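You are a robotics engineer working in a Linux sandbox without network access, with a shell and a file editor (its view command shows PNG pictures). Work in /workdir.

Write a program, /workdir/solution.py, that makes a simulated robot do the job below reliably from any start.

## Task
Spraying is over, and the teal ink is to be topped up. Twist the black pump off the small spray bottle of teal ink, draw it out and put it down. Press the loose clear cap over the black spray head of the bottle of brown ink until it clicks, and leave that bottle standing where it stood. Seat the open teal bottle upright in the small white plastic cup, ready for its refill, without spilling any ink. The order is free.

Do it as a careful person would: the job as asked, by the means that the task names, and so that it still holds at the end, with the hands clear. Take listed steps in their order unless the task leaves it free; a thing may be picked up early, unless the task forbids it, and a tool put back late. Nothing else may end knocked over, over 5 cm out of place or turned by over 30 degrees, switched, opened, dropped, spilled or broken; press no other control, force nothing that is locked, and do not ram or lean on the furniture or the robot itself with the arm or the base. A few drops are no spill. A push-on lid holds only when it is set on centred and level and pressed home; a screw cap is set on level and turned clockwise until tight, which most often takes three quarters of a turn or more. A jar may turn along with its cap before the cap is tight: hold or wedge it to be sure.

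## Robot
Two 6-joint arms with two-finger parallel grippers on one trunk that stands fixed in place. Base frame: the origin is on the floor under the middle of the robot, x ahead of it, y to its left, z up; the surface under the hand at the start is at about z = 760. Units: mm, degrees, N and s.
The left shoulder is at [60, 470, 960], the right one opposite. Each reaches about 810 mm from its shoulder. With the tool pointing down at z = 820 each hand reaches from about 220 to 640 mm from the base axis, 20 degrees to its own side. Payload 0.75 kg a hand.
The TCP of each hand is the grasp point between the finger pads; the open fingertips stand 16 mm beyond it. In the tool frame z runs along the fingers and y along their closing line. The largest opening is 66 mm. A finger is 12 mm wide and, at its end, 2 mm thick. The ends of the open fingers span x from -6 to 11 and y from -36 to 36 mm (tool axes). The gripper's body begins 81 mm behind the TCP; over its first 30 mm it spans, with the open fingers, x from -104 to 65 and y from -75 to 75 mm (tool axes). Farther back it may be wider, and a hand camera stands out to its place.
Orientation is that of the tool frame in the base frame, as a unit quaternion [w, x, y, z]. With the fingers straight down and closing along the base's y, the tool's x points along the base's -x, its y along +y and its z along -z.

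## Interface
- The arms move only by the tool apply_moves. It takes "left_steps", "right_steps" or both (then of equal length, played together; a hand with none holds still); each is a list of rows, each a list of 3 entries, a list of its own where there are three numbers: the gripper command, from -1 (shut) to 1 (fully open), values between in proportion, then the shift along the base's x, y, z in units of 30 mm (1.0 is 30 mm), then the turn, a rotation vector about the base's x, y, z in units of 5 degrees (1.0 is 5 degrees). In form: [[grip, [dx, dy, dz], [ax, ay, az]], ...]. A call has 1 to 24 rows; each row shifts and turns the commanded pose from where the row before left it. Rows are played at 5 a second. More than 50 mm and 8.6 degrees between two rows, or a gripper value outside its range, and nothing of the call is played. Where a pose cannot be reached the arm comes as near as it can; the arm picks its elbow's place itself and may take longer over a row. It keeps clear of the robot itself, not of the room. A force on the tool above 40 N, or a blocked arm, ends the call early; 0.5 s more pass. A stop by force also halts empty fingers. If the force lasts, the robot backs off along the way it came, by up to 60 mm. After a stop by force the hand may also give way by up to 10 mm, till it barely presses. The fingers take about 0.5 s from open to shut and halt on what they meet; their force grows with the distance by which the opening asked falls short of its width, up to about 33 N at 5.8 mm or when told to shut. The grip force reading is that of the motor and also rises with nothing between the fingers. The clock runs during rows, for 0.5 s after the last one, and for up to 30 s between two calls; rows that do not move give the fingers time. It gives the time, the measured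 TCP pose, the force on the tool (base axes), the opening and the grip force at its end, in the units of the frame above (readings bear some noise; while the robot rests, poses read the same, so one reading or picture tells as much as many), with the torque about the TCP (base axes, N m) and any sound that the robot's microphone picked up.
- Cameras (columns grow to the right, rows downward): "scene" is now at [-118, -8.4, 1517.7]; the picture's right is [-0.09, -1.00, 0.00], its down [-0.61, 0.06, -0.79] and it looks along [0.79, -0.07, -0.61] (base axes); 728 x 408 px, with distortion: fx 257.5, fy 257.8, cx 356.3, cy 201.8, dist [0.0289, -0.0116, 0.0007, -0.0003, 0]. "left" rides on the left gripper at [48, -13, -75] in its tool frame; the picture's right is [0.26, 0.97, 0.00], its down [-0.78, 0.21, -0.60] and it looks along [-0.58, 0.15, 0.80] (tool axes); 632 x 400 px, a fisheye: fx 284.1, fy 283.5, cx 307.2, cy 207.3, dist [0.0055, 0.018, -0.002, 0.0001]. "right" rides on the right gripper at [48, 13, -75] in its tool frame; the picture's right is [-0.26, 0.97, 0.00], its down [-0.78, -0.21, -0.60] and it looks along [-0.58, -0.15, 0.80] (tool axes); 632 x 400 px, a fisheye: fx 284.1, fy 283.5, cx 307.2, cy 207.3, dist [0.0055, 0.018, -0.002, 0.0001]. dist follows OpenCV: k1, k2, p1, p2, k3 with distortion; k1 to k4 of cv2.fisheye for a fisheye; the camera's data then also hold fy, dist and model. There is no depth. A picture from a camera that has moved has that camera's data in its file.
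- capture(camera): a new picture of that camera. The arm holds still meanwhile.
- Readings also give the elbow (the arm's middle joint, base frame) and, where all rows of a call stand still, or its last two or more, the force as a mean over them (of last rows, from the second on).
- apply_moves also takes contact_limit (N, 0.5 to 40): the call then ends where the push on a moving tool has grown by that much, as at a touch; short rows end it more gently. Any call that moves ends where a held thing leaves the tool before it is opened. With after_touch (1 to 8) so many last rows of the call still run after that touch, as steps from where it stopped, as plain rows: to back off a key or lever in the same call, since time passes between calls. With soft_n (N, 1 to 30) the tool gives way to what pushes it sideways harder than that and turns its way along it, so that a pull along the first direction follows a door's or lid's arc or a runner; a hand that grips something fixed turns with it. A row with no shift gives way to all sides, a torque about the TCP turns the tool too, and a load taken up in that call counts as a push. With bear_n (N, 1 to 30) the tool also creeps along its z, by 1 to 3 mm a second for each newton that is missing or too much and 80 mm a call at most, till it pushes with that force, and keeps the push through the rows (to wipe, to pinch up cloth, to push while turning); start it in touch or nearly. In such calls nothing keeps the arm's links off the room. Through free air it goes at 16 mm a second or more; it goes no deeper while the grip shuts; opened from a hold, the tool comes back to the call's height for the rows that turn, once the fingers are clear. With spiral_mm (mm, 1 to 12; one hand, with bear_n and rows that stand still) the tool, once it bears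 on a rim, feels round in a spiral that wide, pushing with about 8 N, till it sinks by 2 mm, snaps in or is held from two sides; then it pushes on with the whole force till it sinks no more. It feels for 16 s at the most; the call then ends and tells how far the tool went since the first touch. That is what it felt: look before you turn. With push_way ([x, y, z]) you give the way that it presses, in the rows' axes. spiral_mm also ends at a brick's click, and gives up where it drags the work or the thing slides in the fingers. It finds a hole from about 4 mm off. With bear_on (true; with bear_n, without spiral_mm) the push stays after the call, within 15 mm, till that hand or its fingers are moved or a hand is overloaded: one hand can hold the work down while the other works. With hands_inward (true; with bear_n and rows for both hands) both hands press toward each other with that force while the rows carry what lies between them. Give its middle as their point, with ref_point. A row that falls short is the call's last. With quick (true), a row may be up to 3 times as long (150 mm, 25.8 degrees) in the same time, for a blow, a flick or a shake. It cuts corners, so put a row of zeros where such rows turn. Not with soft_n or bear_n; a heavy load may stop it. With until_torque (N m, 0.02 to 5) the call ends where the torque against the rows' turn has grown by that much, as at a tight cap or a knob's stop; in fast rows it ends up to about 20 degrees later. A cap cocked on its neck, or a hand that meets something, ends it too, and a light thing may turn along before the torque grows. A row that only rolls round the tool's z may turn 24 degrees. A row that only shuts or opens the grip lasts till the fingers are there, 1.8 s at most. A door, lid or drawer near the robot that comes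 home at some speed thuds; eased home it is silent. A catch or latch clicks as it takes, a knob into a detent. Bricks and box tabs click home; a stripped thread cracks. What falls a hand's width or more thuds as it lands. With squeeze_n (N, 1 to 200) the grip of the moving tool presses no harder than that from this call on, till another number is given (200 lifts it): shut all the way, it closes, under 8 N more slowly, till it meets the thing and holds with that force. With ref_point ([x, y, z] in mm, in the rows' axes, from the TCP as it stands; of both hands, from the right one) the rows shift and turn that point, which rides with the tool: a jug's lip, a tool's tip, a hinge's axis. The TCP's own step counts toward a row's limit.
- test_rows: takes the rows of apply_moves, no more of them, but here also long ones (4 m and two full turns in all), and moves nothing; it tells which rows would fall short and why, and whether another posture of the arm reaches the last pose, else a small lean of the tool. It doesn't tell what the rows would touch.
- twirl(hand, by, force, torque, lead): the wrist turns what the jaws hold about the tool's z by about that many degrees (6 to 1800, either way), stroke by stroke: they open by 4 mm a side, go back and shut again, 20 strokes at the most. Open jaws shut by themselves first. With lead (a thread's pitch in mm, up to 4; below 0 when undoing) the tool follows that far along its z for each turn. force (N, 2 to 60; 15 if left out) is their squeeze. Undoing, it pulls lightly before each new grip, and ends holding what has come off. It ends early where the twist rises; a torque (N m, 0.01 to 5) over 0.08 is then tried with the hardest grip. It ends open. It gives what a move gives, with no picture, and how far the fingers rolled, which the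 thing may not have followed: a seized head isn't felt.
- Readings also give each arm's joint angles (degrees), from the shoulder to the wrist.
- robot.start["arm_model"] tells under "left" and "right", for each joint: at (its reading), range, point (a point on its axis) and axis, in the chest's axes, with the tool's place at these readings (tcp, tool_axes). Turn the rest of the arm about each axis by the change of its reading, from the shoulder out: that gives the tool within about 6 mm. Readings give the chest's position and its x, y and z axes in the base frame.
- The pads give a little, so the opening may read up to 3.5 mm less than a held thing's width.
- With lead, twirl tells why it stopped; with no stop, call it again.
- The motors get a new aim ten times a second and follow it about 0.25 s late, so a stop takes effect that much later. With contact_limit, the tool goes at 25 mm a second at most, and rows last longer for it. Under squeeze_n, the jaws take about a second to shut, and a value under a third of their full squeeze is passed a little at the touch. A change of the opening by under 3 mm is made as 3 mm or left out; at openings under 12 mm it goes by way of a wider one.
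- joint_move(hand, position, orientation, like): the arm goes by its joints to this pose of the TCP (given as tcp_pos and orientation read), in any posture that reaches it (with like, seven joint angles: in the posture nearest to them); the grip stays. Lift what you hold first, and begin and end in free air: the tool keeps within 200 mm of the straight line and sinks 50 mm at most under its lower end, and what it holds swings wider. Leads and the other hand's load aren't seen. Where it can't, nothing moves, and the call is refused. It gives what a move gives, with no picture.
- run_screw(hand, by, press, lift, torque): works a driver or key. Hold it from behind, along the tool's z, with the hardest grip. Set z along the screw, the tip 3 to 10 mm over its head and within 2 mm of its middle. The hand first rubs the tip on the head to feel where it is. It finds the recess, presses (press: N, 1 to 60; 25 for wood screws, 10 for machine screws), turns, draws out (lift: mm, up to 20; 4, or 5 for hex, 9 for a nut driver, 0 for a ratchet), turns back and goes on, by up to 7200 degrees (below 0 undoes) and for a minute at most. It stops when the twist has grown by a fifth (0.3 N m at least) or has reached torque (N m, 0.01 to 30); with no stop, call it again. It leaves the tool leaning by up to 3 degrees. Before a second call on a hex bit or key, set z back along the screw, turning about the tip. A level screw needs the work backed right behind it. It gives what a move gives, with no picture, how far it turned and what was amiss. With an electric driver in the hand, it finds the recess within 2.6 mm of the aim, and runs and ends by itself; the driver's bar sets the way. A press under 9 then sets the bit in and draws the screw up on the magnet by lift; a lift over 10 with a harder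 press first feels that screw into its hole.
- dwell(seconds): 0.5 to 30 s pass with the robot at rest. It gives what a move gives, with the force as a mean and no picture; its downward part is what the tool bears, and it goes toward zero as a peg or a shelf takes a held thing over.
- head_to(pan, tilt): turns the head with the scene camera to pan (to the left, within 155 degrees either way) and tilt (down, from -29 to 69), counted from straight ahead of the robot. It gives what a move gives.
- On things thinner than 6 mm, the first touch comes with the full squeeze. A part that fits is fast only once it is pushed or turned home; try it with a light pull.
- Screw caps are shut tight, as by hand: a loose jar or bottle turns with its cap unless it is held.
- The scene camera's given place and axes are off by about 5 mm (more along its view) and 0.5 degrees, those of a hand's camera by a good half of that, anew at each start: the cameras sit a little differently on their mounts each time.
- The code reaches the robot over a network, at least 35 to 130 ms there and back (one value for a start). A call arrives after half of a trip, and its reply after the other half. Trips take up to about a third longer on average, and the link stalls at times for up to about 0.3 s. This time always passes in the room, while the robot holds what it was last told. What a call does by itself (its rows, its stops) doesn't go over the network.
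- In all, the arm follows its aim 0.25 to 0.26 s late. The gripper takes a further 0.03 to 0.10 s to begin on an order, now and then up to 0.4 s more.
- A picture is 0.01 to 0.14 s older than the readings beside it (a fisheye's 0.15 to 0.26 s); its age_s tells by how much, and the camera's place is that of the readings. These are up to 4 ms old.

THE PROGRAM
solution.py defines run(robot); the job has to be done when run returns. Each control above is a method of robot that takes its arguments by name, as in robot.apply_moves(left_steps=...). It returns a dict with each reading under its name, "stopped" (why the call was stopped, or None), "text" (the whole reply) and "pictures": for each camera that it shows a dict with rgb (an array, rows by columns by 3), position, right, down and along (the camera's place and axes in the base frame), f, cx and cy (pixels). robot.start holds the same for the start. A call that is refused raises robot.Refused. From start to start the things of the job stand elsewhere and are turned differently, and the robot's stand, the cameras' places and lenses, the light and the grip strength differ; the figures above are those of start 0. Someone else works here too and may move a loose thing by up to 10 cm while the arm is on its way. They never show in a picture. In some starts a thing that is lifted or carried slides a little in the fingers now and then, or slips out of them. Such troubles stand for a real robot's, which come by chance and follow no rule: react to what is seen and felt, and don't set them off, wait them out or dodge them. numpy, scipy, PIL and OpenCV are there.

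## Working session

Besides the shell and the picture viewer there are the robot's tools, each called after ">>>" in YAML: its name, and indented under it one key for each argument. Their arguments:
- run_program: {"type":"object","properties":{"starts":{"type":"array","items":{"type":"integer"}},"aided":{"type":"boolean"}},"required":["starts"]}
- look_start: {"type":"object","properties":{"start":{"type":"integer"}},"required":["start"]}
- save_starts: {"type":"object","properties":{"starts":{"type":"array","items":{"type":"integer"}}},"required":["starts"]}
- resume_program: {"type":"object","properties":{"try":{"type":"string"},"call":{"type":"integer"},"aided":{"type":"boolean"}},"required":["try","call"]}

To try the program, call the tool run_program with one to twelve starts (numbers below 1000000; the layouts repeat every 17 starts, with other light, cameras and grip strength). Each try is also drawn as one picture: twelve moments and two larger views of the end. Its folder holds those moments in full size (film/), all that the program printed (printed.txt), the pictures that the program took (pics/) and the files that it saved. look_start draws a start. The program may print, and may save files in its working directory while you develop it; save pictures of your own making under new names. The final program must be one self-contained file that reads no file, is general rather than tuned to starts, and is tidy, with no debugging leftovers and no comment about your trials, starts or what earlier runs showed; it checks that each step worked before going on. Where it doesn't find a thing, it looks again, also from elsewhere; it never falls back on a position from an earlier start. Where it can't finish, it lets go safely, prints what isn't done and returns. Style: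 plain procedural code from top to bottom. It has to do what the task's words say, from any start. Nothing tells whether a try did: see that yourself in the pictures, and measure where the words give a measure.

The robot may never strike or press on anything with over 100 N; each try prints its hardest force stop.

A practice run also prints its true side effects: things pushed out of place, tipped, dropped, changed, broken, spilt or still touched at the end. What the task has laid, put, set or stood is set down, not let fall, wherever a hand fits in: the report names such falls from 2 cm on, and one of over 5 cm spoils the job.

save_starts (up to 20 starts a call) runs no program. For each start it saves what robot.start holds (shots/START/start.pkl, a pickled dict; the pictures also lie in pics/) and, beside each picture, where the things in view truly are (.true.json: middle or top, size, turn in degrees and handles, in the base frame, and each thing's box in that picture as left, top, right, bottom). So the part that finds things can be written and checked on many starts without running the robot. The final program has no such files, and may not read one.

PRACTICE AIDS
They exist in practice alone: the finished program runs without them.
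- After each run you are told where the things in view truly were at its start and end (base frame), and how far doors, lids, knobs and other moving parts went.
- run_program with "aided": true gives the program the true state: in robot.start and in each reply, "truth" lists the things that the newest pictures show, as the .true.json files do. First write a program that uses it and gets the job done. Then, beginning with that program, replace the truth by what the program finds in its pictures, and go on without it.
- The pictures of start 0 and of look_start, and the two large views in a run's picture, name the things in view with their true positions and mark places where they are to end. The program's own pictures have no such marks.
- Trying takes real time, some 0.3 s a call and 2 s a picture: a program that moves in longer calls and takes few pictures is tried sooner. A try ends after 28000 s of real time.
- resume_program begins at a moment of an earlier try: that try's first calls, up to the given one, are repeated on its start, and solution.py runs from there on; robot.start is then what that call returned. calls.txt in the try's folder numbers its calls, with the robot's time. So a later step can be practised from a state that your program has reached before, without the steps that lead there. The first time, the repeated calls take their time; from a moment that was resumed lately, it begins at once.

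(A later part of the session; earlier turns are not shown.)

View /workdir/pics/s5.png

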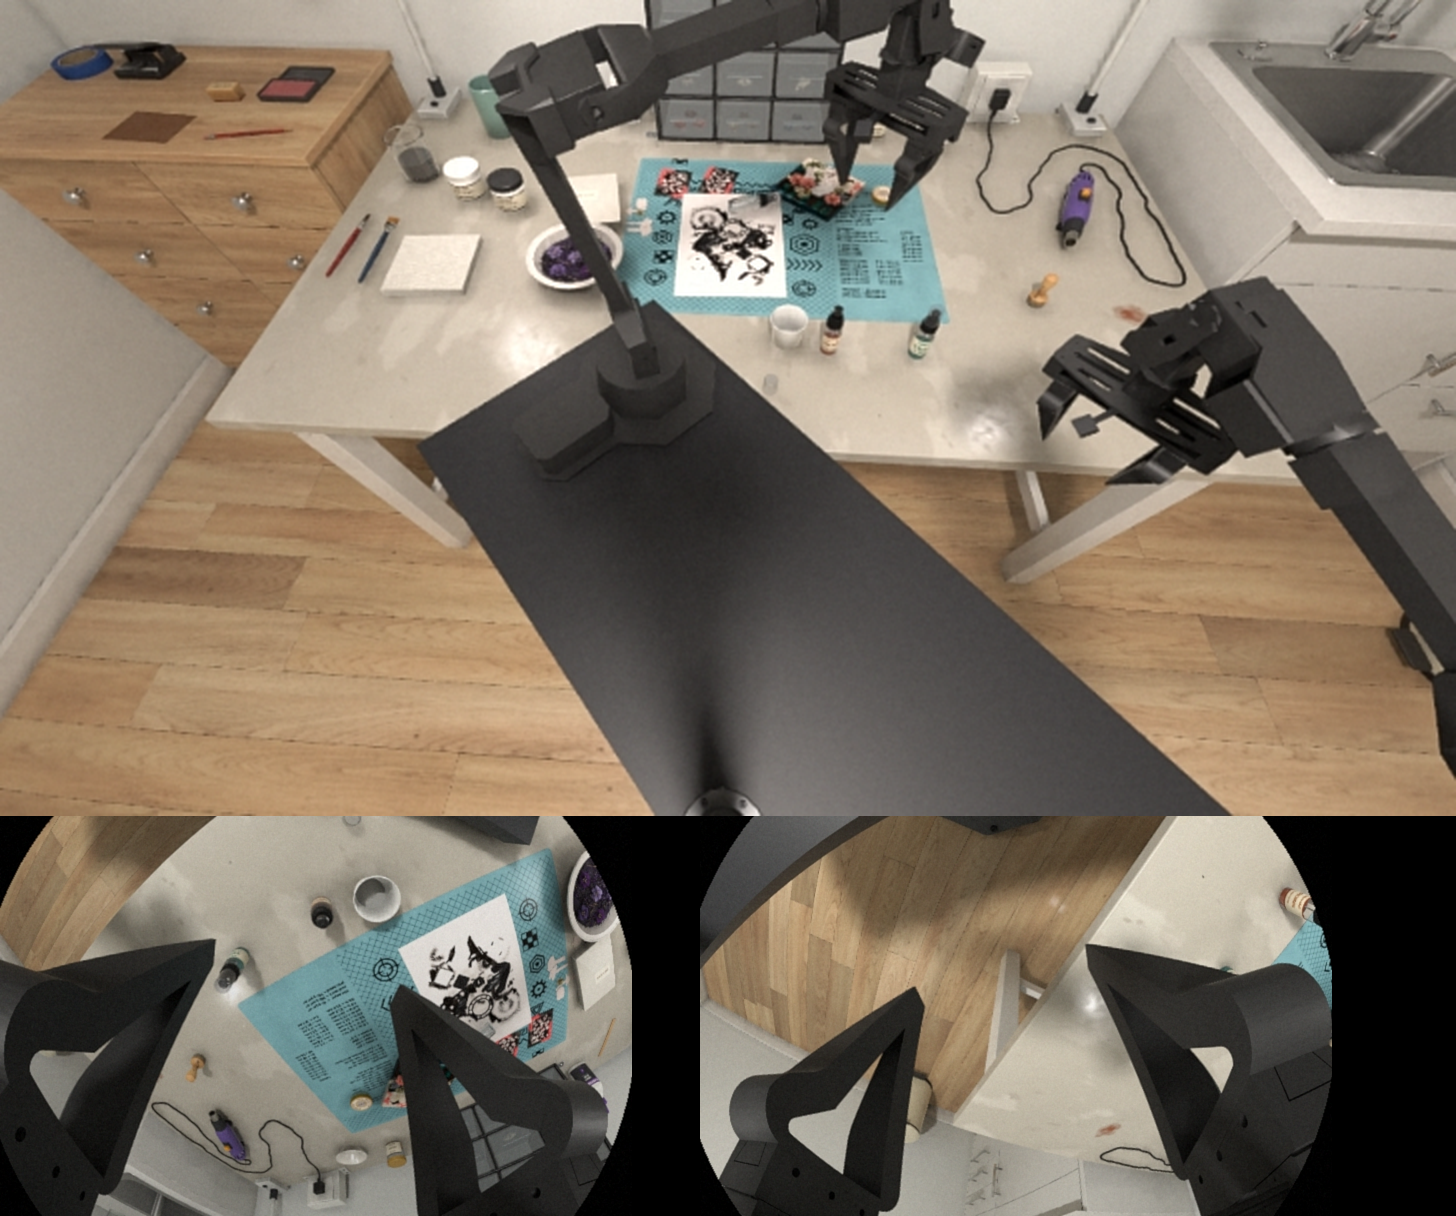

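View /workdir/pics/s6.png

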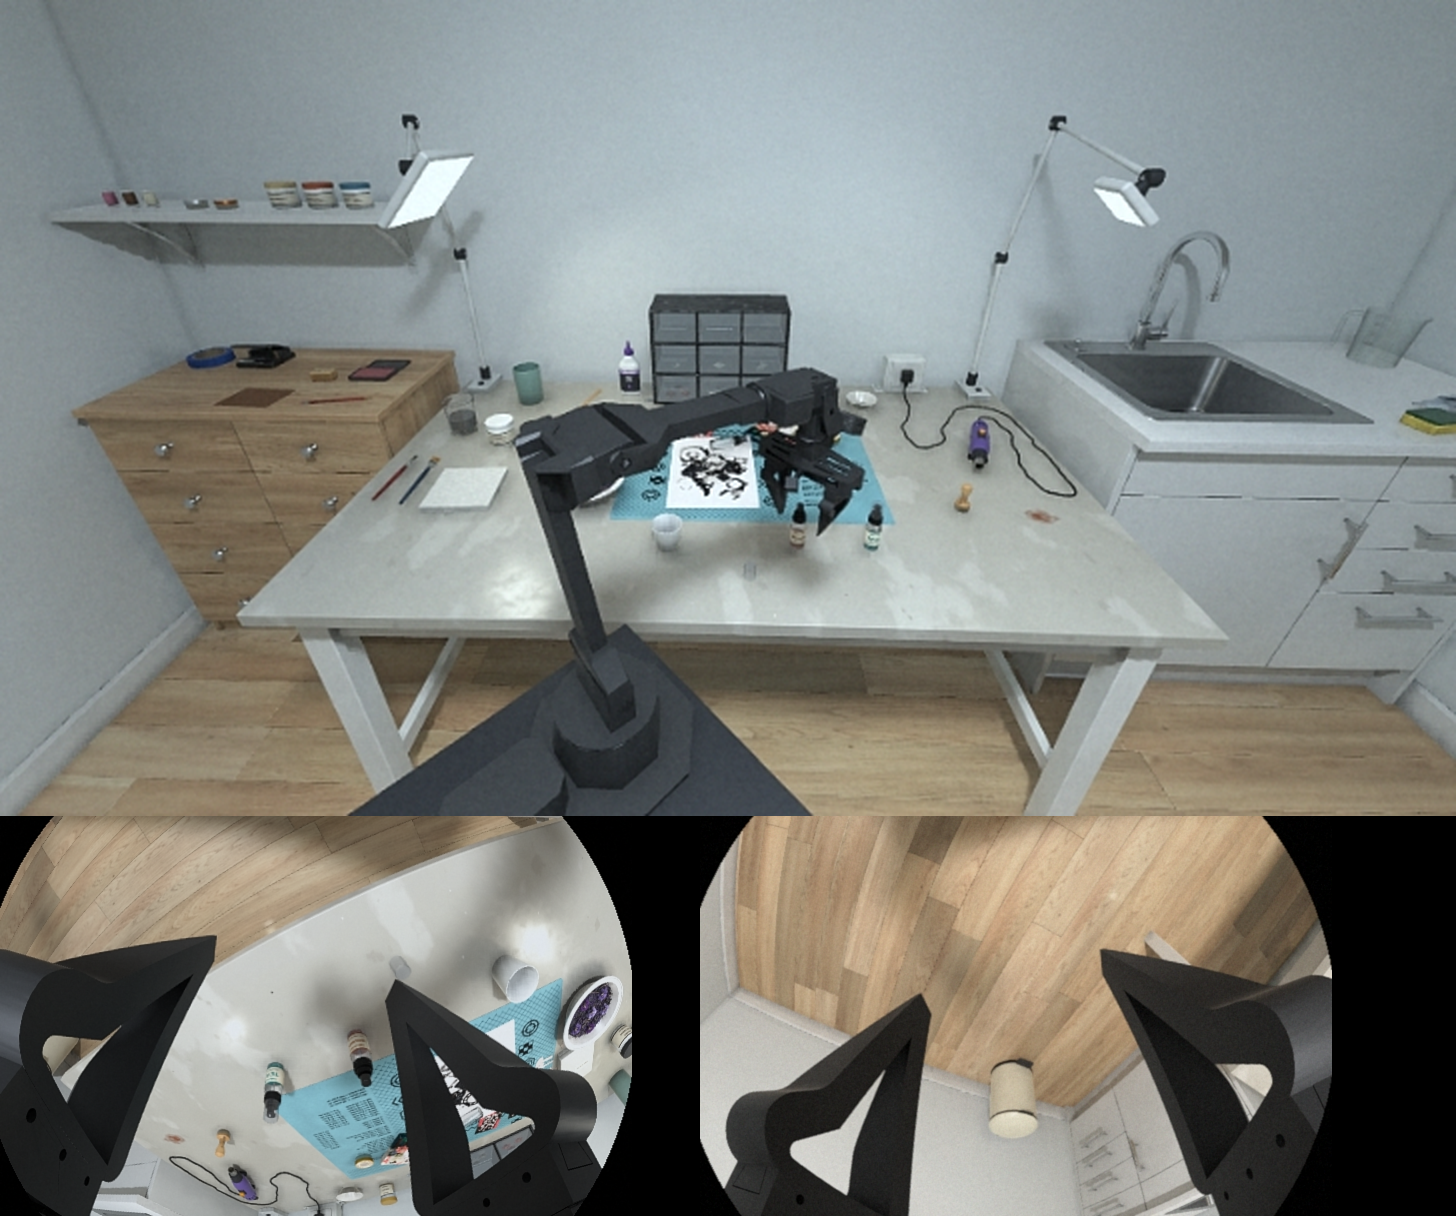

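View /workdir/pics/s2.png

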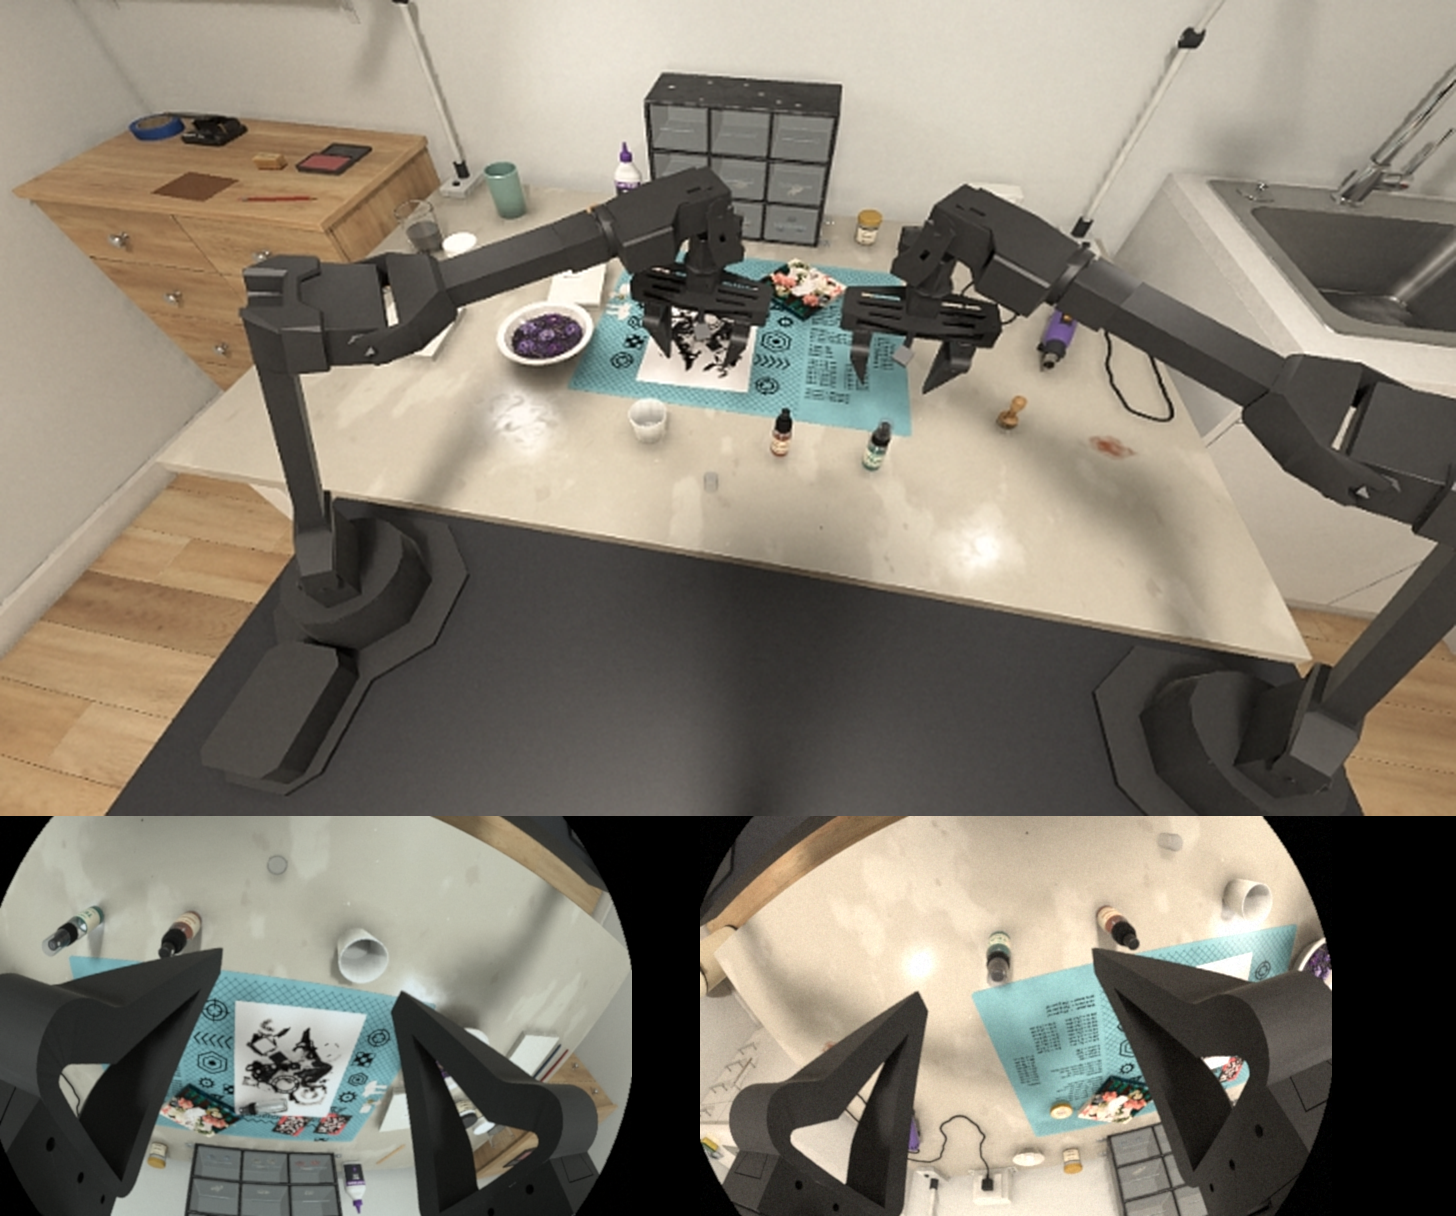

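```bash
mkdir -p /workdir/dev; cd /workdir; cat > dev/base.py <<'EOF'
import numpy as np, cv2, pickle, time
from scipy.spatial.transform import Rotation as Rot
from scipy.optimize import least_squares

LOG = []
class Tap:
    """development only: records each call and reply"""
    def __init__(s, robot):
        s.r = robot; s.start = robot.start; s.Refused = robot.Refused
        LOG.append(('start', {}, robot.start))
    def __getattr__(s, n):
        f = getattr(s.r, n)
        def g(**k):
            o = f(**k); LOG.append((n, k, o)); return o
        return g
def dump():
    pickle.dump(LOG, open('log.pkl', 'wb'))

S = {}
def quat(q): return Rot.from_quat([q[1], q[2], q[3], q[0]]).as_matrix()
def note(o):
    if 'left_tcp_pos' in o: S['o'] = o
    if 'truth' in o and o['truth']:
        S.setdefault('truth', {})
        tr = o['truth']
        S['rawtruth'] = tr
    return o
def read(h):
    o = S['o']; return np.array(o[h + '_tcp_pos'], float), quat(o[h + '_orientation'])
def tool(yaw, tilt=0., roll=0.):
    D = np.diag([-1., 1., -1.])
    return Rot.from_euler('z', yaw, degrees=True).as_matrix() @ Rot.from_euler('y', -tilt, degrees=True).as_matrix() @ D @ Rot.from_euler('z', roll, degrees=True).as_matrix()
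def init(robot):
    S['robot'] = robot; note(robot.start)
    S['cmd'] = {h: read(h) for h in ('left', 'right')}
    S['grip'] = {h: 1.0 if robot.start[h + '_grip_width'] > 60 else -1.0 for h in ('left', 'right')}
def step(h, d, w, grip=None, mm=30., deg=6., hold=0, **k):
    if grip is not None: S['grip'][h] = grip
    d = np.array(d, float); w = np.array(w, float)
    n = int(max(1, np.ceil(np.linalg.norm(d) / mm), np.ceil(np.degrees(np.linalg.norm(w)) / deg)))
    rows = [[S['grip'][h], (d / n / 30).tolist(), (np.degrees(w) / n / 5).tolist()]] * n + [[S['grip'][h], [0, 0, 0], [0, 0, 0]]] * hold
    for i in range(0, len(rows), 24):
        o = note(S['robot'].apply_moves(**{h + '_steps': rows[i:i + 24]}, **k))
        if o['stopped']: print('STOPPED', o['stopped']); break
    p, R = S['cmd'][h]; S['cmd'][h] = (p + d, Rot.from_rotvec(w).as_matrix() @ R)
    return o
def goto(h, p, R, **k):
    p0, R0 = S['cmd'][h]
    return step(h, np.array(p) - p0, Rot.from_matrix(R @ R0.T).as_rotvec(), **k)
def err(h):
    p, R = read(h); p0, R0 = S['cmd'][h]
    return np.round(p - p0, 1), np.round(np.degrees(Rot.from_matrix(R @ R0.T).as_rotvec()), 2)
SH = {'left': np.array([60., 470, 960]), 'right': np.array([60., -470, 960])}
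def radial(h, p):
    d = np.array(p) - SH[h]; return np.degrees(np.arctan2(d[1], d[0]))
EOF
cat > dev/e1.py <<'EOF'
def run(robot):
    robot = Tap(robot); init(robot)
    try:
        print(robot.start.keys()); print(robot.start.get('truth'))
        def show(h, tag):
            o = S['o']; print(tag, h, 't', o['clock'], 'err', *err(h), 'F', o[h+'_contact_force'], 'q', o[h+'_joint angles'], list(o['pictures']))
        o = step('left', [0,0,0], [0,0,0]); print(o['text']); show('left','zero')
        o = step('left', [0,0,0], [0,0,0]); show('left','zero')
        goto('right', [330,-330,1050], tool(20)); show('right','park')
        goto('left', [330,330,1050], tool(-20)); show('left','park')
        o = note(robot.head_to(pan=0, tilt=50)); print(o['text'], list(o['pictures']))
        o = robot.capture(camera='scene'); print(o['text'], o.keys())
        def view(h, p, tilt, dy=0, roll=0):
            goto(h, p, tool(radial(h,p)+dy, tilt, roll)); show(h, 'view')
            robot.capture(camera=h)
        view('left',[400,200,950],0)
        view('left',[433,231,880],0)
        view('left',[433,231,850],0)
        view('left',[330,100,880],0)
        view('left',[330,100,830],0)
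        view('left',[330,100,810],30)
        view('left',[330,100,790],30)
        view('left',[330,100,920],30)
        view('left',[420,0,920],30)
        view('left',[420,0,890],30)
        view('left',[420,0,865],30)
        view('left',[420,0,960],30)
        goto('left', [330,330,1050], tool(-20)); show('left','park')
        view('right',[420,-150,980],0)
        view('right',[420,-150,900],0)
        view('right',[420,-150,860],0)
        view('right',[420,-150,900],45)
        view('right',[400,-168,850],50)
        robot.capture(camera='scene')
        for i in range(6):
            step('right',[0,0,1],[0,0,0]); show('right','up1')
        for i in range(6):
            step('right',[0,1,0],[0,0,0]); show('right','y1')
        view('right',[400,-168,950],50)
    finally:
        dump()
EOF
cat dev/base.py dev/e1.py > solution.py
```

```text
(no output)
```

>>> run_program:
  starts: [0]
  aided: true

```text
start 0: the program ran to its end; ended at 44 s after 56 calls; force stops 0; side effects: none; picture: runs/002_start0/film.png
truly, at the start (base frame, mm): teal ink mister middle [420.0, -150.0, 797.0], turned -90.0 degrees; brown ink mister pump collar middle [420.0, 0.0, 806.0], turned -90.0 degrees; mixing cup top [433.0, 231.0, 764.0], turned 154.0 degrees; teal ink mister spray head middle [420.0, -150.0, 859.0], slid to -0.0 (shut 0.0, open 5.0); teal ink mister clear overcap middle [420.0, -150.0, 856.0], turned -90.0 degrees; teal ink mister pump collar middle [420.0, -150.0, 806.0], turned -90.0 degrees; brown ink mister spray head middle [420.0, 0.0, 859.0], slid to -0.0 (shut 0.0, open 5.0); brown ink mister clear overcap middle [330.0, 100.0, 775.0], turned -90.0 degrees; brown ink mister middle [420.0, 0.0, 797.0], turned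 -90.0 degrees; mixing cup middle [433.0, 231.0, 788.0], turned 154.0 degrees; felt wax dauber middle [550.0, -380.0, 793.0], turned -90.0 degrees
truly, at the end (base frame, mm): teal ink mister middle [420.0, -150.0, 797.0], turned -90.0 degrees; brown ink mister pump collar middle [420.0, 0.0, 806.0], turned -90.0 degrees; mixing cup top [433.0, 231.0, 764.0], turned 154.0 degrees; teal ink mister spray head middle [420.0, -150.0, 859.0], slid to -0.0 (shut 0.0, open 5.0); teal ink mister clear overcap middle [420.0, -150.0, 856.0], turned -90.0 degrees; teal ink mister pump collar middle [420.0, -150.0, 806.0], turned -90.0 degrees; brown ink mister spray head middle [420.0, 0.0, 859.0], slid to -0.0 (shut 0.0, open 5.0); brown ink mister middle [420.0, 0.0, 797.0], turned -90.0 degrees; mixing cup middle [433.0, 231.0, 788.0], turned 154.0 degrees; brown ink mister clear overcap middle [330.0, 100.0, 775.0], turned -90.0 degrees; felt wax dauber middle [550.0, -380.0, 793.0], turned -90.0 degrees; paper violet middle [558.0, 442.0, 789.0], turned -90.0 degrees; paper violet middle [556.0, 498.0, 789.0], turned -90.0 degrees; paper violet middle [616.0, 428.0, 789.0], turned -90.0 degrees; trinket dish middle [593.0, 471.0, 782.0], turned -90.0 degrees; pressed sisal pad middle [593.0, 471.0, 774.0], turned -90.0 degrees
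truly, parts that move: teal ink mister spray head slides from 0 (shut) to 5 (open) mm: -0 at the start, -0 to -0 on the way, -0 at the end; brown ink mister spray head slides from 0 (shut) to 5 (open) mm: -0 at the start, -0 to -0 on the way, -0 at the end
 t 22.4 err [ -4.9   2.6 -24.7] [ 1.35  2.4  -0.82] F [-2.2, 1.1, -8.8] q [52.3, 30.8, 0.0, 73.7, 1.9, 48.2, -1.7] []
park left t 25.4 err [ 2.6 -3.1 -0.4] [-0.84  0.5  -0.17] F [12.9, -7.8, 4.2] q [27.0, -9.6, 0.0, 102.7, 1.1, 87.0, 6.7] []
view right t 27.6 err [-1.8 -3.7  1.4] [ 0.33  0.74 -0.52] F [-12.7, -12.6, -5.7] q [41.1, 24.8, 0.0, 70.2, 0.7, 85.3, -0.1] []
view right t 28.8 err [-0.9 -1.8  5.7] [ 0.6   0.35 -0.41] F [2.7, 2.1, 4.8] q [41.3, 28.1, 0.0, 79.6, 0.7, 72.3, -0.2] []
view right t 29.9 err [-0.5 -1.   5.9] [ 0.6   0.35 -0.41] F [3.4, 1.9, 5.4] q [41.3, 31.0, 0.0, 82.8, 0.8, 66.1, -0.3] []
view right t 32.4 err [ -3.7  -0.4 -10.2] [-0.48  1.76  0.84] F [10.4, 8.9, -5.9] q [41.3, 12.4, 0.0, 120.7, 20.4, 3.8, -20.7] []
view right t 33.4 err [14.6 16.2 38.4] [-3.8   5.1   0.84] F [9.4, 8.4, -4.5] q [41.5, 12.3, 0.0, 121.5, 23.7, 2.6, -24.0] []
up1 right t 34.2 err [14.4 15.5 36.3] [-3.68  4.92  0.7 ] F [7.8, 6.4, -4.1] q [41.5, 12.3, 0.0, 121.8, 25.3, 2.2, -25.5] []
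up1 right t 35.0 err [14.4 15.4 35.3] [-3.68  4.92  0.7 ] F [8.0, 7.3, -6.3] q [41.4, 12.3, 0.0, 121.9, 25.9, 2.2, -26.2] []
up1 right t 35.7 err [14.3 15.  34.1] [-3.76  5.    0.82] F [3.4, 6.2, -7.1] q [41.4, 12.3, 0.0, 121.9, 26.3, 2.3, -26.8] []
up1 right t 36.5 err [14.4 15.  34.9] [-3.63  4.78  0.72] F [6.3, 7.5, -7.3] q [41.4, 12.1, 0.0, 121.9, 26.5, 2.4, -26.9] []
up1 right t 37.2 err [14.  14.9 34.2] [-3.68  4.92  0.7 ] F [5.0, 5.9, -7.8] q [41.3, 12.0, 0.0, 121.9, 26.6, 2.5, -27.0] []
up1 right t 38.0 err [13.6 14.5 33.6] [-3.79  4.94  0.95] F [3.2, 5.7, -7.7] q [41.3, 11.8, 0.0, 121.9, 26.1, 2.8, -26.8] []
y1 right t 38.8 err [13.7 13.5 33.8] [-3.72  5.02  0.72] F [1.4, 2.5, -5.3] q [41.3, 11.8, 0.0, 121.9, 25.1, 2.8, -25.5] []
y1 right t 39.5 err [13.8 12.5 34. ] [-3.72  5.02  0.72] F [-1.8, 0.3, -5.7] q [41.3, 11.8, 0.0, 121.9, 23.9, 2.8, -24.3] []
y1 right t 40.3 err [14.1 12.3 34.7] [-3.68  4.92  0.7 ] F [-3.8, -0.2, -6.2] q [41.4, 11.8, 0.0, 121.8, 22.5, 2.8, -22.8] []
y1 right t 41.0 err [14.3 12.3 35.6] [-3.53  4.81  0.77] F [-3.9, -0.9, -4.7] q [41.5, 11.8, 0.0, 121.6, 21.1, 2.8, -21.4] []
y1 right t 41.8 err [13.5 11.9 35.9] [-3.49  4.71  0.75] F [-4.4, -1.1, -4.3] q [41.7, 11.8, 0.0, 121.6, 19.5, 2.8, -19.6] []
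y1 right t 42.6 err [14.3 12.3 37.2] [-3.49  4.71  0.75] F [-4.2, -1.9, -3.6] q [41.8, 11.8, 0.0, 121.4, 17.7, 2.8, -17.8] []
view right t 43.9 err [15.1 15.4 30.8] [-3.92  5.1   0.51] F [-1.2, 0.8, -8.3] q [41.4, 1.9, 0.0, 114.3, 2.5, 20.4, -2.5] []
```

```bash
cd /workdir/runs/002_start0; ls . pics film | head -80; cut -c1-900 printed.txt | head -70; head -20 calls.txt | cut -c1-200
```

```text
.:
calls.txt
film
film.png
log.pkl
pics
printed.txt
solution.py

film:
00_0s.png
01_5s.png
02_7s.png
03_12s.png
04_17s.png
05_22s.png
06_28s.png
07_33s.png
08_33s.png
09_39s.png
10_44s.png
11_44s.png

pics:
000_left.json
000_left.png
000_right.json
000_right.png
000_scene.json
000_scene.png
007_scene.json
007_scene.png
009_left.json
009_left.png
011_left.json
011_left.png
013_left.json
013_left.png
016_left.json
016_left.png
018_left.json
018_left.png
020_left.json
020_left.png
022_left.json
022_left.png
025_left.json
025_left.png
027_left.json
027_left.png
029_left.json
029_left.png
031_left.json
031_left.png
034_left.json
034_left.png
038_right.json
038_right.png
040_right.json
040_right.png
042_right.json
042_right.png
044_right.json
044_right.png
047_right.json
047_right.png
048_scene.json
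048_scene.png
064_right.json
064_right.png
dict_keys(['stopped', 'text', 'clock', 'left_tcp_pos', 'left_orientation', 'left_contact_force', 'left_torque', 'left_grip_width', 'left_grip_force', 'left_joint angles', 'left_elbow', 'right_tcp_pos', 'right_orientation', 'right_contact_force', 'right_torque', 'right_grip_width', 'right_grip_force', 'right_joint angles', 'right_elbow', 'chest position', 'chest axes', 'head pan, tilt', 'truth', 'pictures', 'arm_model'])
[{'name': 'teal ink mister', 'centre': [420.0, -150.0, 797.0], 'size': [30.0, 30.0, 74.0], 'yaw': -90.0, 'tilt': 0, 'foot_top_z': [760.0, 834.0]}, {'name': 'brown ink mister pump collar', 'centre': [420.0, 0.0, 806.0], 'size': [27.0, 27.0, 83.0], 'yaw': -90.0, 'tilt': 0, 'foot_top_z': [765.0, 848.0]}, {'name': 'mixing cup', 'top': [433.0, 231.0, 764.0], 'size': [32.0, 32.0], 'yaw': 154.0}, {'name': 'teal ink mister spray head', 'centre': [420.0, -150.0, 859.0], 'moves': 'slides', 'axis': [0.0, 0.0, -1.0], 'now': -0.0, 'shut_open': [0.0, 5.0]}, {'name': 'teal ink mister clear overcap', 'centre': [420.0, -150.0, 856.0], 'size': [26.0, 24.0, 31.0], 'yaw': -90.0, 'tilt': 0, 'foot_top_z': [841.0, 872.0]}, {'name': 'teal ink mister pump collar', 'centre': [420.0, -150.0, 806.0], 'size': [27.0, 27.0, 83.0], 'yaw': -90.0, 'tilt': 0, 'foot_top_z': [765.0, 848.0]}, {'name': 'brown ink mister spray
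clock: 0.8
left_tcp_pos: [271.8, 101.1, 1063.9]
left_orientation: [-0.004, 0.001, 1.0, 0.005]
left_contact_force: [-3.8, 4.7, -3.8]
left_mean force: [-2.62, 4.08, -3.38]
left_torque: [-0.15, -0.23, 0.04]
left_grip_width: 66.0
left_grip_force: 0.1
left_joint angles: [60.1, 13.7, 0.0, 71.3, 0.1, 95.7, 60.0]
left_elbow: [123.9, 357.9, 1237.1]
right_tcp_pos: [312.1, -166.4, 1051.4]
right_orientation: [-0.005, -0.001, 1.0, -0.004]
right_contact_force: [0.2, 1.2, 0.4]
right_mean force: [0.28, 1.12, 0.62]
right_torque: [-0.1, -0.1, -0.02]
right_grip_width: 66.0
right_grip_force: 0.1
right_joint angles: [50.2, 7.3, 0.0, 82.5, 0.2, 90.9, 50.0]
right_elbow: [122.1, -394.9, 1250.2]
left joints allow a turn about the tool's z of: [230.0, -110.0]
chest position: [-0.1, 0.2, 959.9]
chest axes: [[1.0, 0.0, 0.0], [0.0, 1.0, 0.0], [0.0, 0.0, 1.0]]
head pan, tilt: [-5.4, 37.6]
zero left t 0.8 err [-0.2 -0.1  0. ] [0.   0.11 0.  ] F [-3.8, 4.7, -3.8] q [60.1, 13.7, 0.0, 71.3, 0.1, 95.7, 60.0] []
zero left t 1.5 err [-0.2 -0.1  0.1] [0.   0.11 0.  ] F [-3.2, 5.5, -3.0] q [60.1, 13.7, 0.0, 71.3, 0.1, 95.7, 60.0] []
park right t 3.3 err [ 1.1  1.8 -1.5] [ 0.05  1.06 -0.08] F [11.4, 6.0, 4.8] q [27.3, -9.4, 0.0, 102.7, 0.5, 87.7, 7.3] []
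park left t 5.5 err [ 1.2 -1.3  0.2] [-0.27  1.1   0.19] F [12.8, -6.0, 6.0] q [27.1, -9.5, 0.0, 102.5, 0.7, 87.9, 7.2] []
clock: 6.6
left_tcp_pos: [331.5, 329.8, 1050.3]
left_orientation: [-0.009, 0.172, 0.985, -0.004]
left_contact_force: [11.9, -7.4, 5.2]
left_torque: [0.19, 0.19, 0.04]
left_grip_width: 66.0
left_grip_force: 0.1
left_joint angles: [26.8, -9.6, 0.0, 102.6, 0.7, 87.9, 7.0]
left_elbow: [68.0, 466.1, 1265.8]
right_tcp_pos: [330.8, -329.3, 1048.6]
right_orientation: [-0.009, -0.173, 0.985, 0.003]
right_contact_force: [8.7, 5.3, 3.6]
right_torque: [-0.22, 0.21, -0.03]
right_grip_width: 66.0
right_grip_force: 0.1
right_joint angles: [27.1, -9.6, 0.0, 102.9, 0.6, 87.6, 7.1]
right_elbow: [68.0, -466.0, 1266.0]
chest position: [-0.1, 0.2, 959.9]
chest axes: [[1.0, 0.0, 0.0], [0.0, 1.0, 0.0], [0.0, 0.0, 1.0]]
head pan, tilt: [-0.1, 49.9] []
taken dict_keys(['stopped', 'text', 'taken', 'truth', 'pictures'])
view left t 8.5 err [-5.3  5.   3.3] [-0.24  1.05  0.39] F [-11.5, 9.8, -2.4] q [37.9, 16.0, 0.0, 89.2, 0.9, 75.5, -0.4] []
view left t 9.7 err [-2.   0.5  7.6] [-0.91  0.15 -0.23] F [3.7, -2.5, 6.3] q [32.3, 22.2, 0.0, 93.1, 1.0, 64.4, -1.1] []
view left t 10.5 err [-1.5  0.5  7.5] [-1.02  0.18 -0.12] F [3.6, -2.5, 6.3] q [32.3, 24.9, 0.0, 95.1, 1.1, 59.7, -1.1] []
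view left t 12.3 err [-2.2  5.7  0.4] [-0.04  1.18  0.29] F [-10.9, 12.9, -1.9] q [53.3, 25.2, 0.0, 89.5, 1.1, 65.9, -0.8] []
view left t 13.3 err [0.  1.9 7.3] [-0.61  0.82  0.24] F [3.8, -4.2, 5.4] q [53.3, 29.5, 0.0, 91.7, 1.2, 58.9, -1.0] []
view left t 14.9 err [-5.2  3.9 -9.4] [ 1.05  1.94 -1.09] F [7.9, -12.9, -7.9] q [53.4, 23.1, 0.0, 118.7, 8.7, 10.3, -9.5] []
view left t 15.8 err [-2.1  0.6  8.5] [-0.88  0.68 -0.81] F [3.1, -1.9, 6.3] q [53.4, 23.8, 0.0, 119.3, 13.3, 6.9, -13.9] []
view left t 17.4 err [ -5.4   5.  -13.9] [ 1.01  2.   -0.84] F [-1.5, 1.0, -9.1] q [53.4, 9.1, 0.0, 114.1, 3.3, 28.9, -3.6] []
view left t 19.2 err [-5.5  3.7 -1.4] [-0.47  0.67 -0.69] F [-12.9, 15.9, -1.9] q [52.4, 30.2, 0.0, 78.7, 1.7, 41.3, -1.7] []
view left t 20.1 err [-2.6  0.3  5. ] [-0.7   0.53 -0.59] F [-0.7, -1.0, 5.1] q [52.4, 32.6, 0.0, 79.6, 1.8, 37.6, -1.7] []
view left t 21.0 err [-2.5  0.4  6. ] [-0.64  0.66 -0.56] F [2.9, -5.4, 5.6] q [52.3, 34.6, 0.0, 81.0, 2.3, 34.4, -2.3] []
view left t 22.4 err [ -4.9   2.6 -24.7] [ 1.35  2.4  -0.82] F [-2.2, 1.1, -8.8] q [52.3, 30.8, 0.0, 73.7, 1.9, 48.2, -1.7] []
park left t 25.4 err [ 2.6 -3.1 -0.4] [-0.84  0.5  -0.17] F [12.9, -7.8, 4.2] q [27.0, -9.6, 0.0, 102.7, 1.1, 87.0, 6.7] []
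view right t 27.6 err [-1.8 -3.7  1.4] [ 0.33  0.74 -0.52] F [-12.7, -12.6, -5.7] q [41.1, 24.8, 0.0, 70.2, 0.7, 85.3, -0.1] []
view right t 28.8 err [-0.9 -1.8  5.7] [ 0.6   0.35 -0.41] F [2.7, 2.1, 4.8] q [41.3, 28.1, 0.0, 79.6, 0.7, 72.3, -0.2] []
view right t 29.9 err [-0.5 -1.   5.9] [ 0.6   0.35 -0.41] F [3.4, 1.9, 5.4] q [41.3, 31.0, 0.0, 82.8, 0.8, 66.1, -0.3] []
view right t 32.4 err [ -3.7  -0.4 -10.2] [-0.48  1.76  0.84] F [10.4, 8.9, -5.9] q [41.3, 12.4, 0.0, 120.7, 20.4, 3.8, -20.7] []
view right t 33.4 err [14.6 16.2 38.4] [-3.8   5.1   0.84] F [9.4, 8.4, -4.5] q [41.5, 12.3, 0.0, 121.5, 23.7, 2.6, -24.0] []
up1 right t 34.2 err [14.4 15.5 36.3] [-3.68  4.92  0.7 ] F [7.8, 6.4, -4.1] q [41.5, 12.3, 0.0, 121.8, 25.3, 2.2, -25.5] []
up1 right t 35.0 err [14.4 15.4 35.3] [-3.68  4.92  0.7 ] F [8.0, 7.3, -6.3] q [41.4, 12.3, 0.0, 121.9, 25.9, 2.2, -26.2] []
1 0.8 s apply_moves
2 1.5 s apply_moves
3 3.3 s apply_moves
4 5.5 s apply_moves
5 6.6 s head_to
6 6.7 s capture
7 8.5 s apply_moves
8 8.5 s capture
9 9.7 s apply_moves
10 9.7 s capture
11 10.5 s apply_moves
12 10.6 s capture
13 12.3 s apply_moves
14 12.4 s capture
15 13.3 s apply_moves
16 13.4 s capture
17 14.9 s apply_moves
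18 15.0 s capture
19 15.8 s apply_moves
20 15.8 s capture
```

```bash
cd /workdir; cat > dev/sheet.py <<'EOF'
import sys
from PIL import Image, ImageDraw
def sheet(files, out, cols=2, crop=None, sc=1):
    ims=[]
    for f in files:
        m=Image.open(f).convert('RGB')
        if crop: m=m.crop(crop)
        m=m.resize((int(m.width*sc),int(m.height*sc)),Image.LANCZOS)
        ImageDraw.Draw(m).text((3,3),'/'.join(f.split('/')[-3::2]),fill=(255,0,255)); ims.append(m)
    w=max(m.width for m in ims);h=max(m.height for m in ims)
    W=Image.new('RGB',(w*cols,h*((len(ims)+cols-1)//cols)))
    for i,m in enumerate(ims): W.paste(m,((i%cols)*w,(i//cols)*h))
    W.save(out)
if __name__=='__main__':
    cols=int(sys.argv[1]); sc=float(sys.argv[2]); crop=None if sys.argv[3]=='-' else tuple(map(int,sys.argv[3].split(',')))
    sheet(sys.argv[4:],'/workdir/pics/sheet.png',cols,crop,sc)
EOF
P=runs/002_start0/pics; python3 dev/sheet.py 3 1 - $P/0{11,13,16,18,20,22,27,29,31}_left.png $P/0{40,42,47}_right.png
```

```text
(no output)
```

View /workdir/pics/sheet.png

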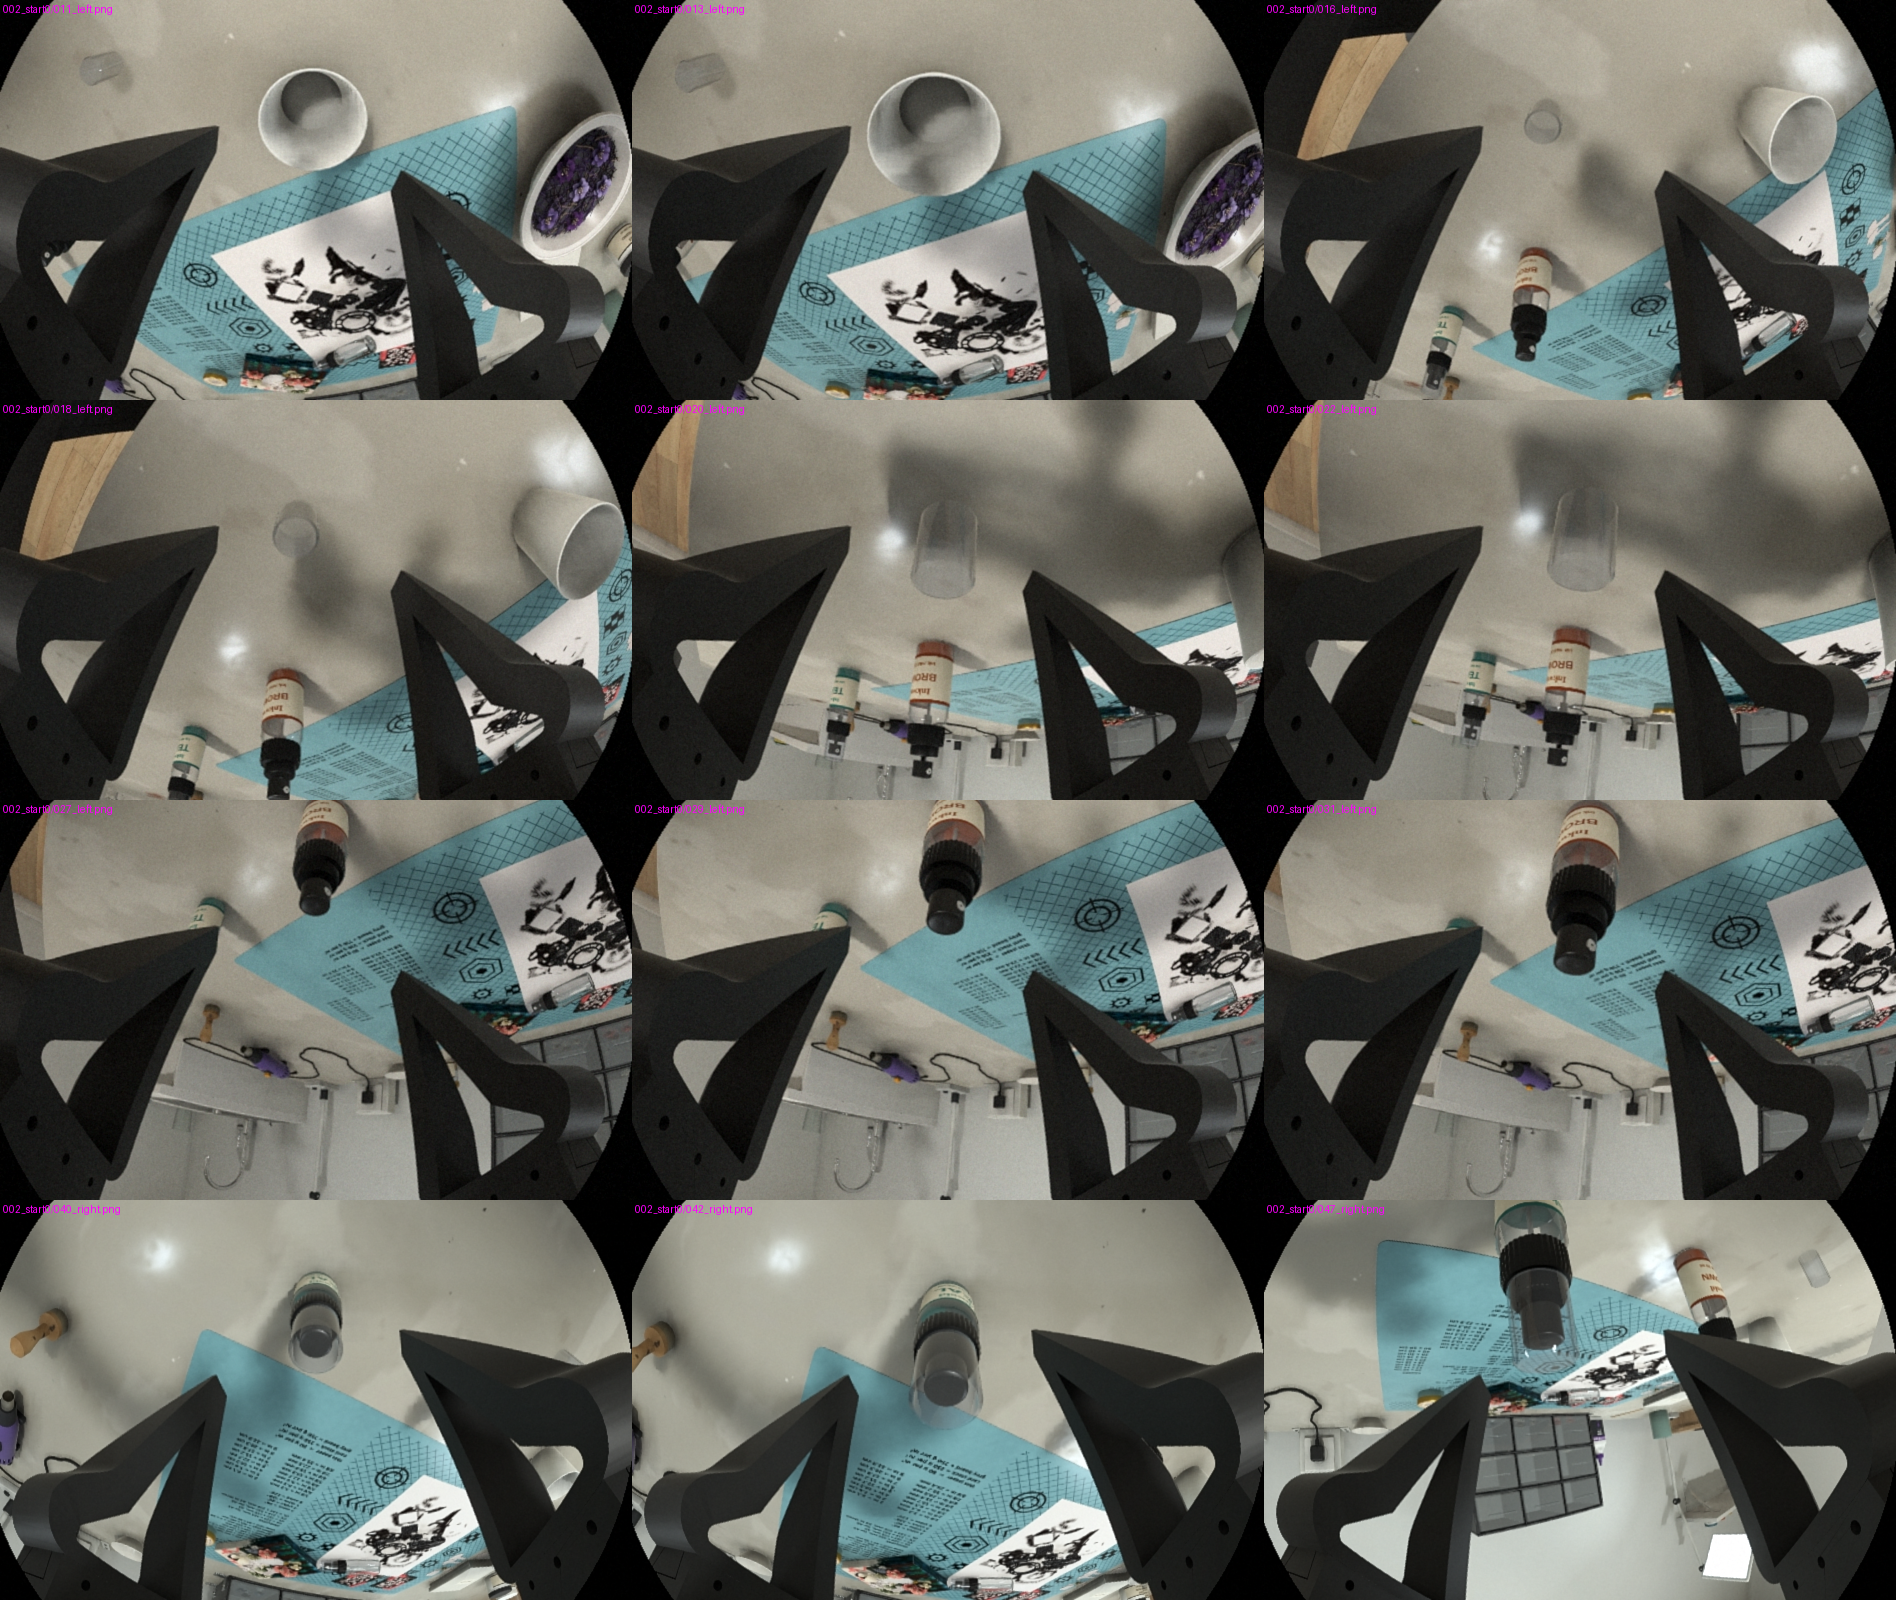

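```bash
cd /workdir; python3 -c "
from PIL import Image
P='runs/002_start0/pics/'
a=Image.open(P+'022_left.png').crop((190,70,380,390)).rotate(180).resize((570,960),Image.BICUBIC)
b=Image.open(P+'047_right.png').crop((220,0,340,190)).rotate(180).resize((600,950),Image.BICUBIC)
c=Image.open(P+'031_left.png').crop((260,0,380,190)).rotate(180).resize((600,950),Image.BICUBIC)
W=Image.new('RGB',(1770,960));W.paste(a,(0,0));W.paste(b,(570,0));W.paste(c,(1170,0))
W=W.point(lambda v:int(255*(v/255)**0.7));W.save('pics/z.png')"
```

```text
(no output)
```

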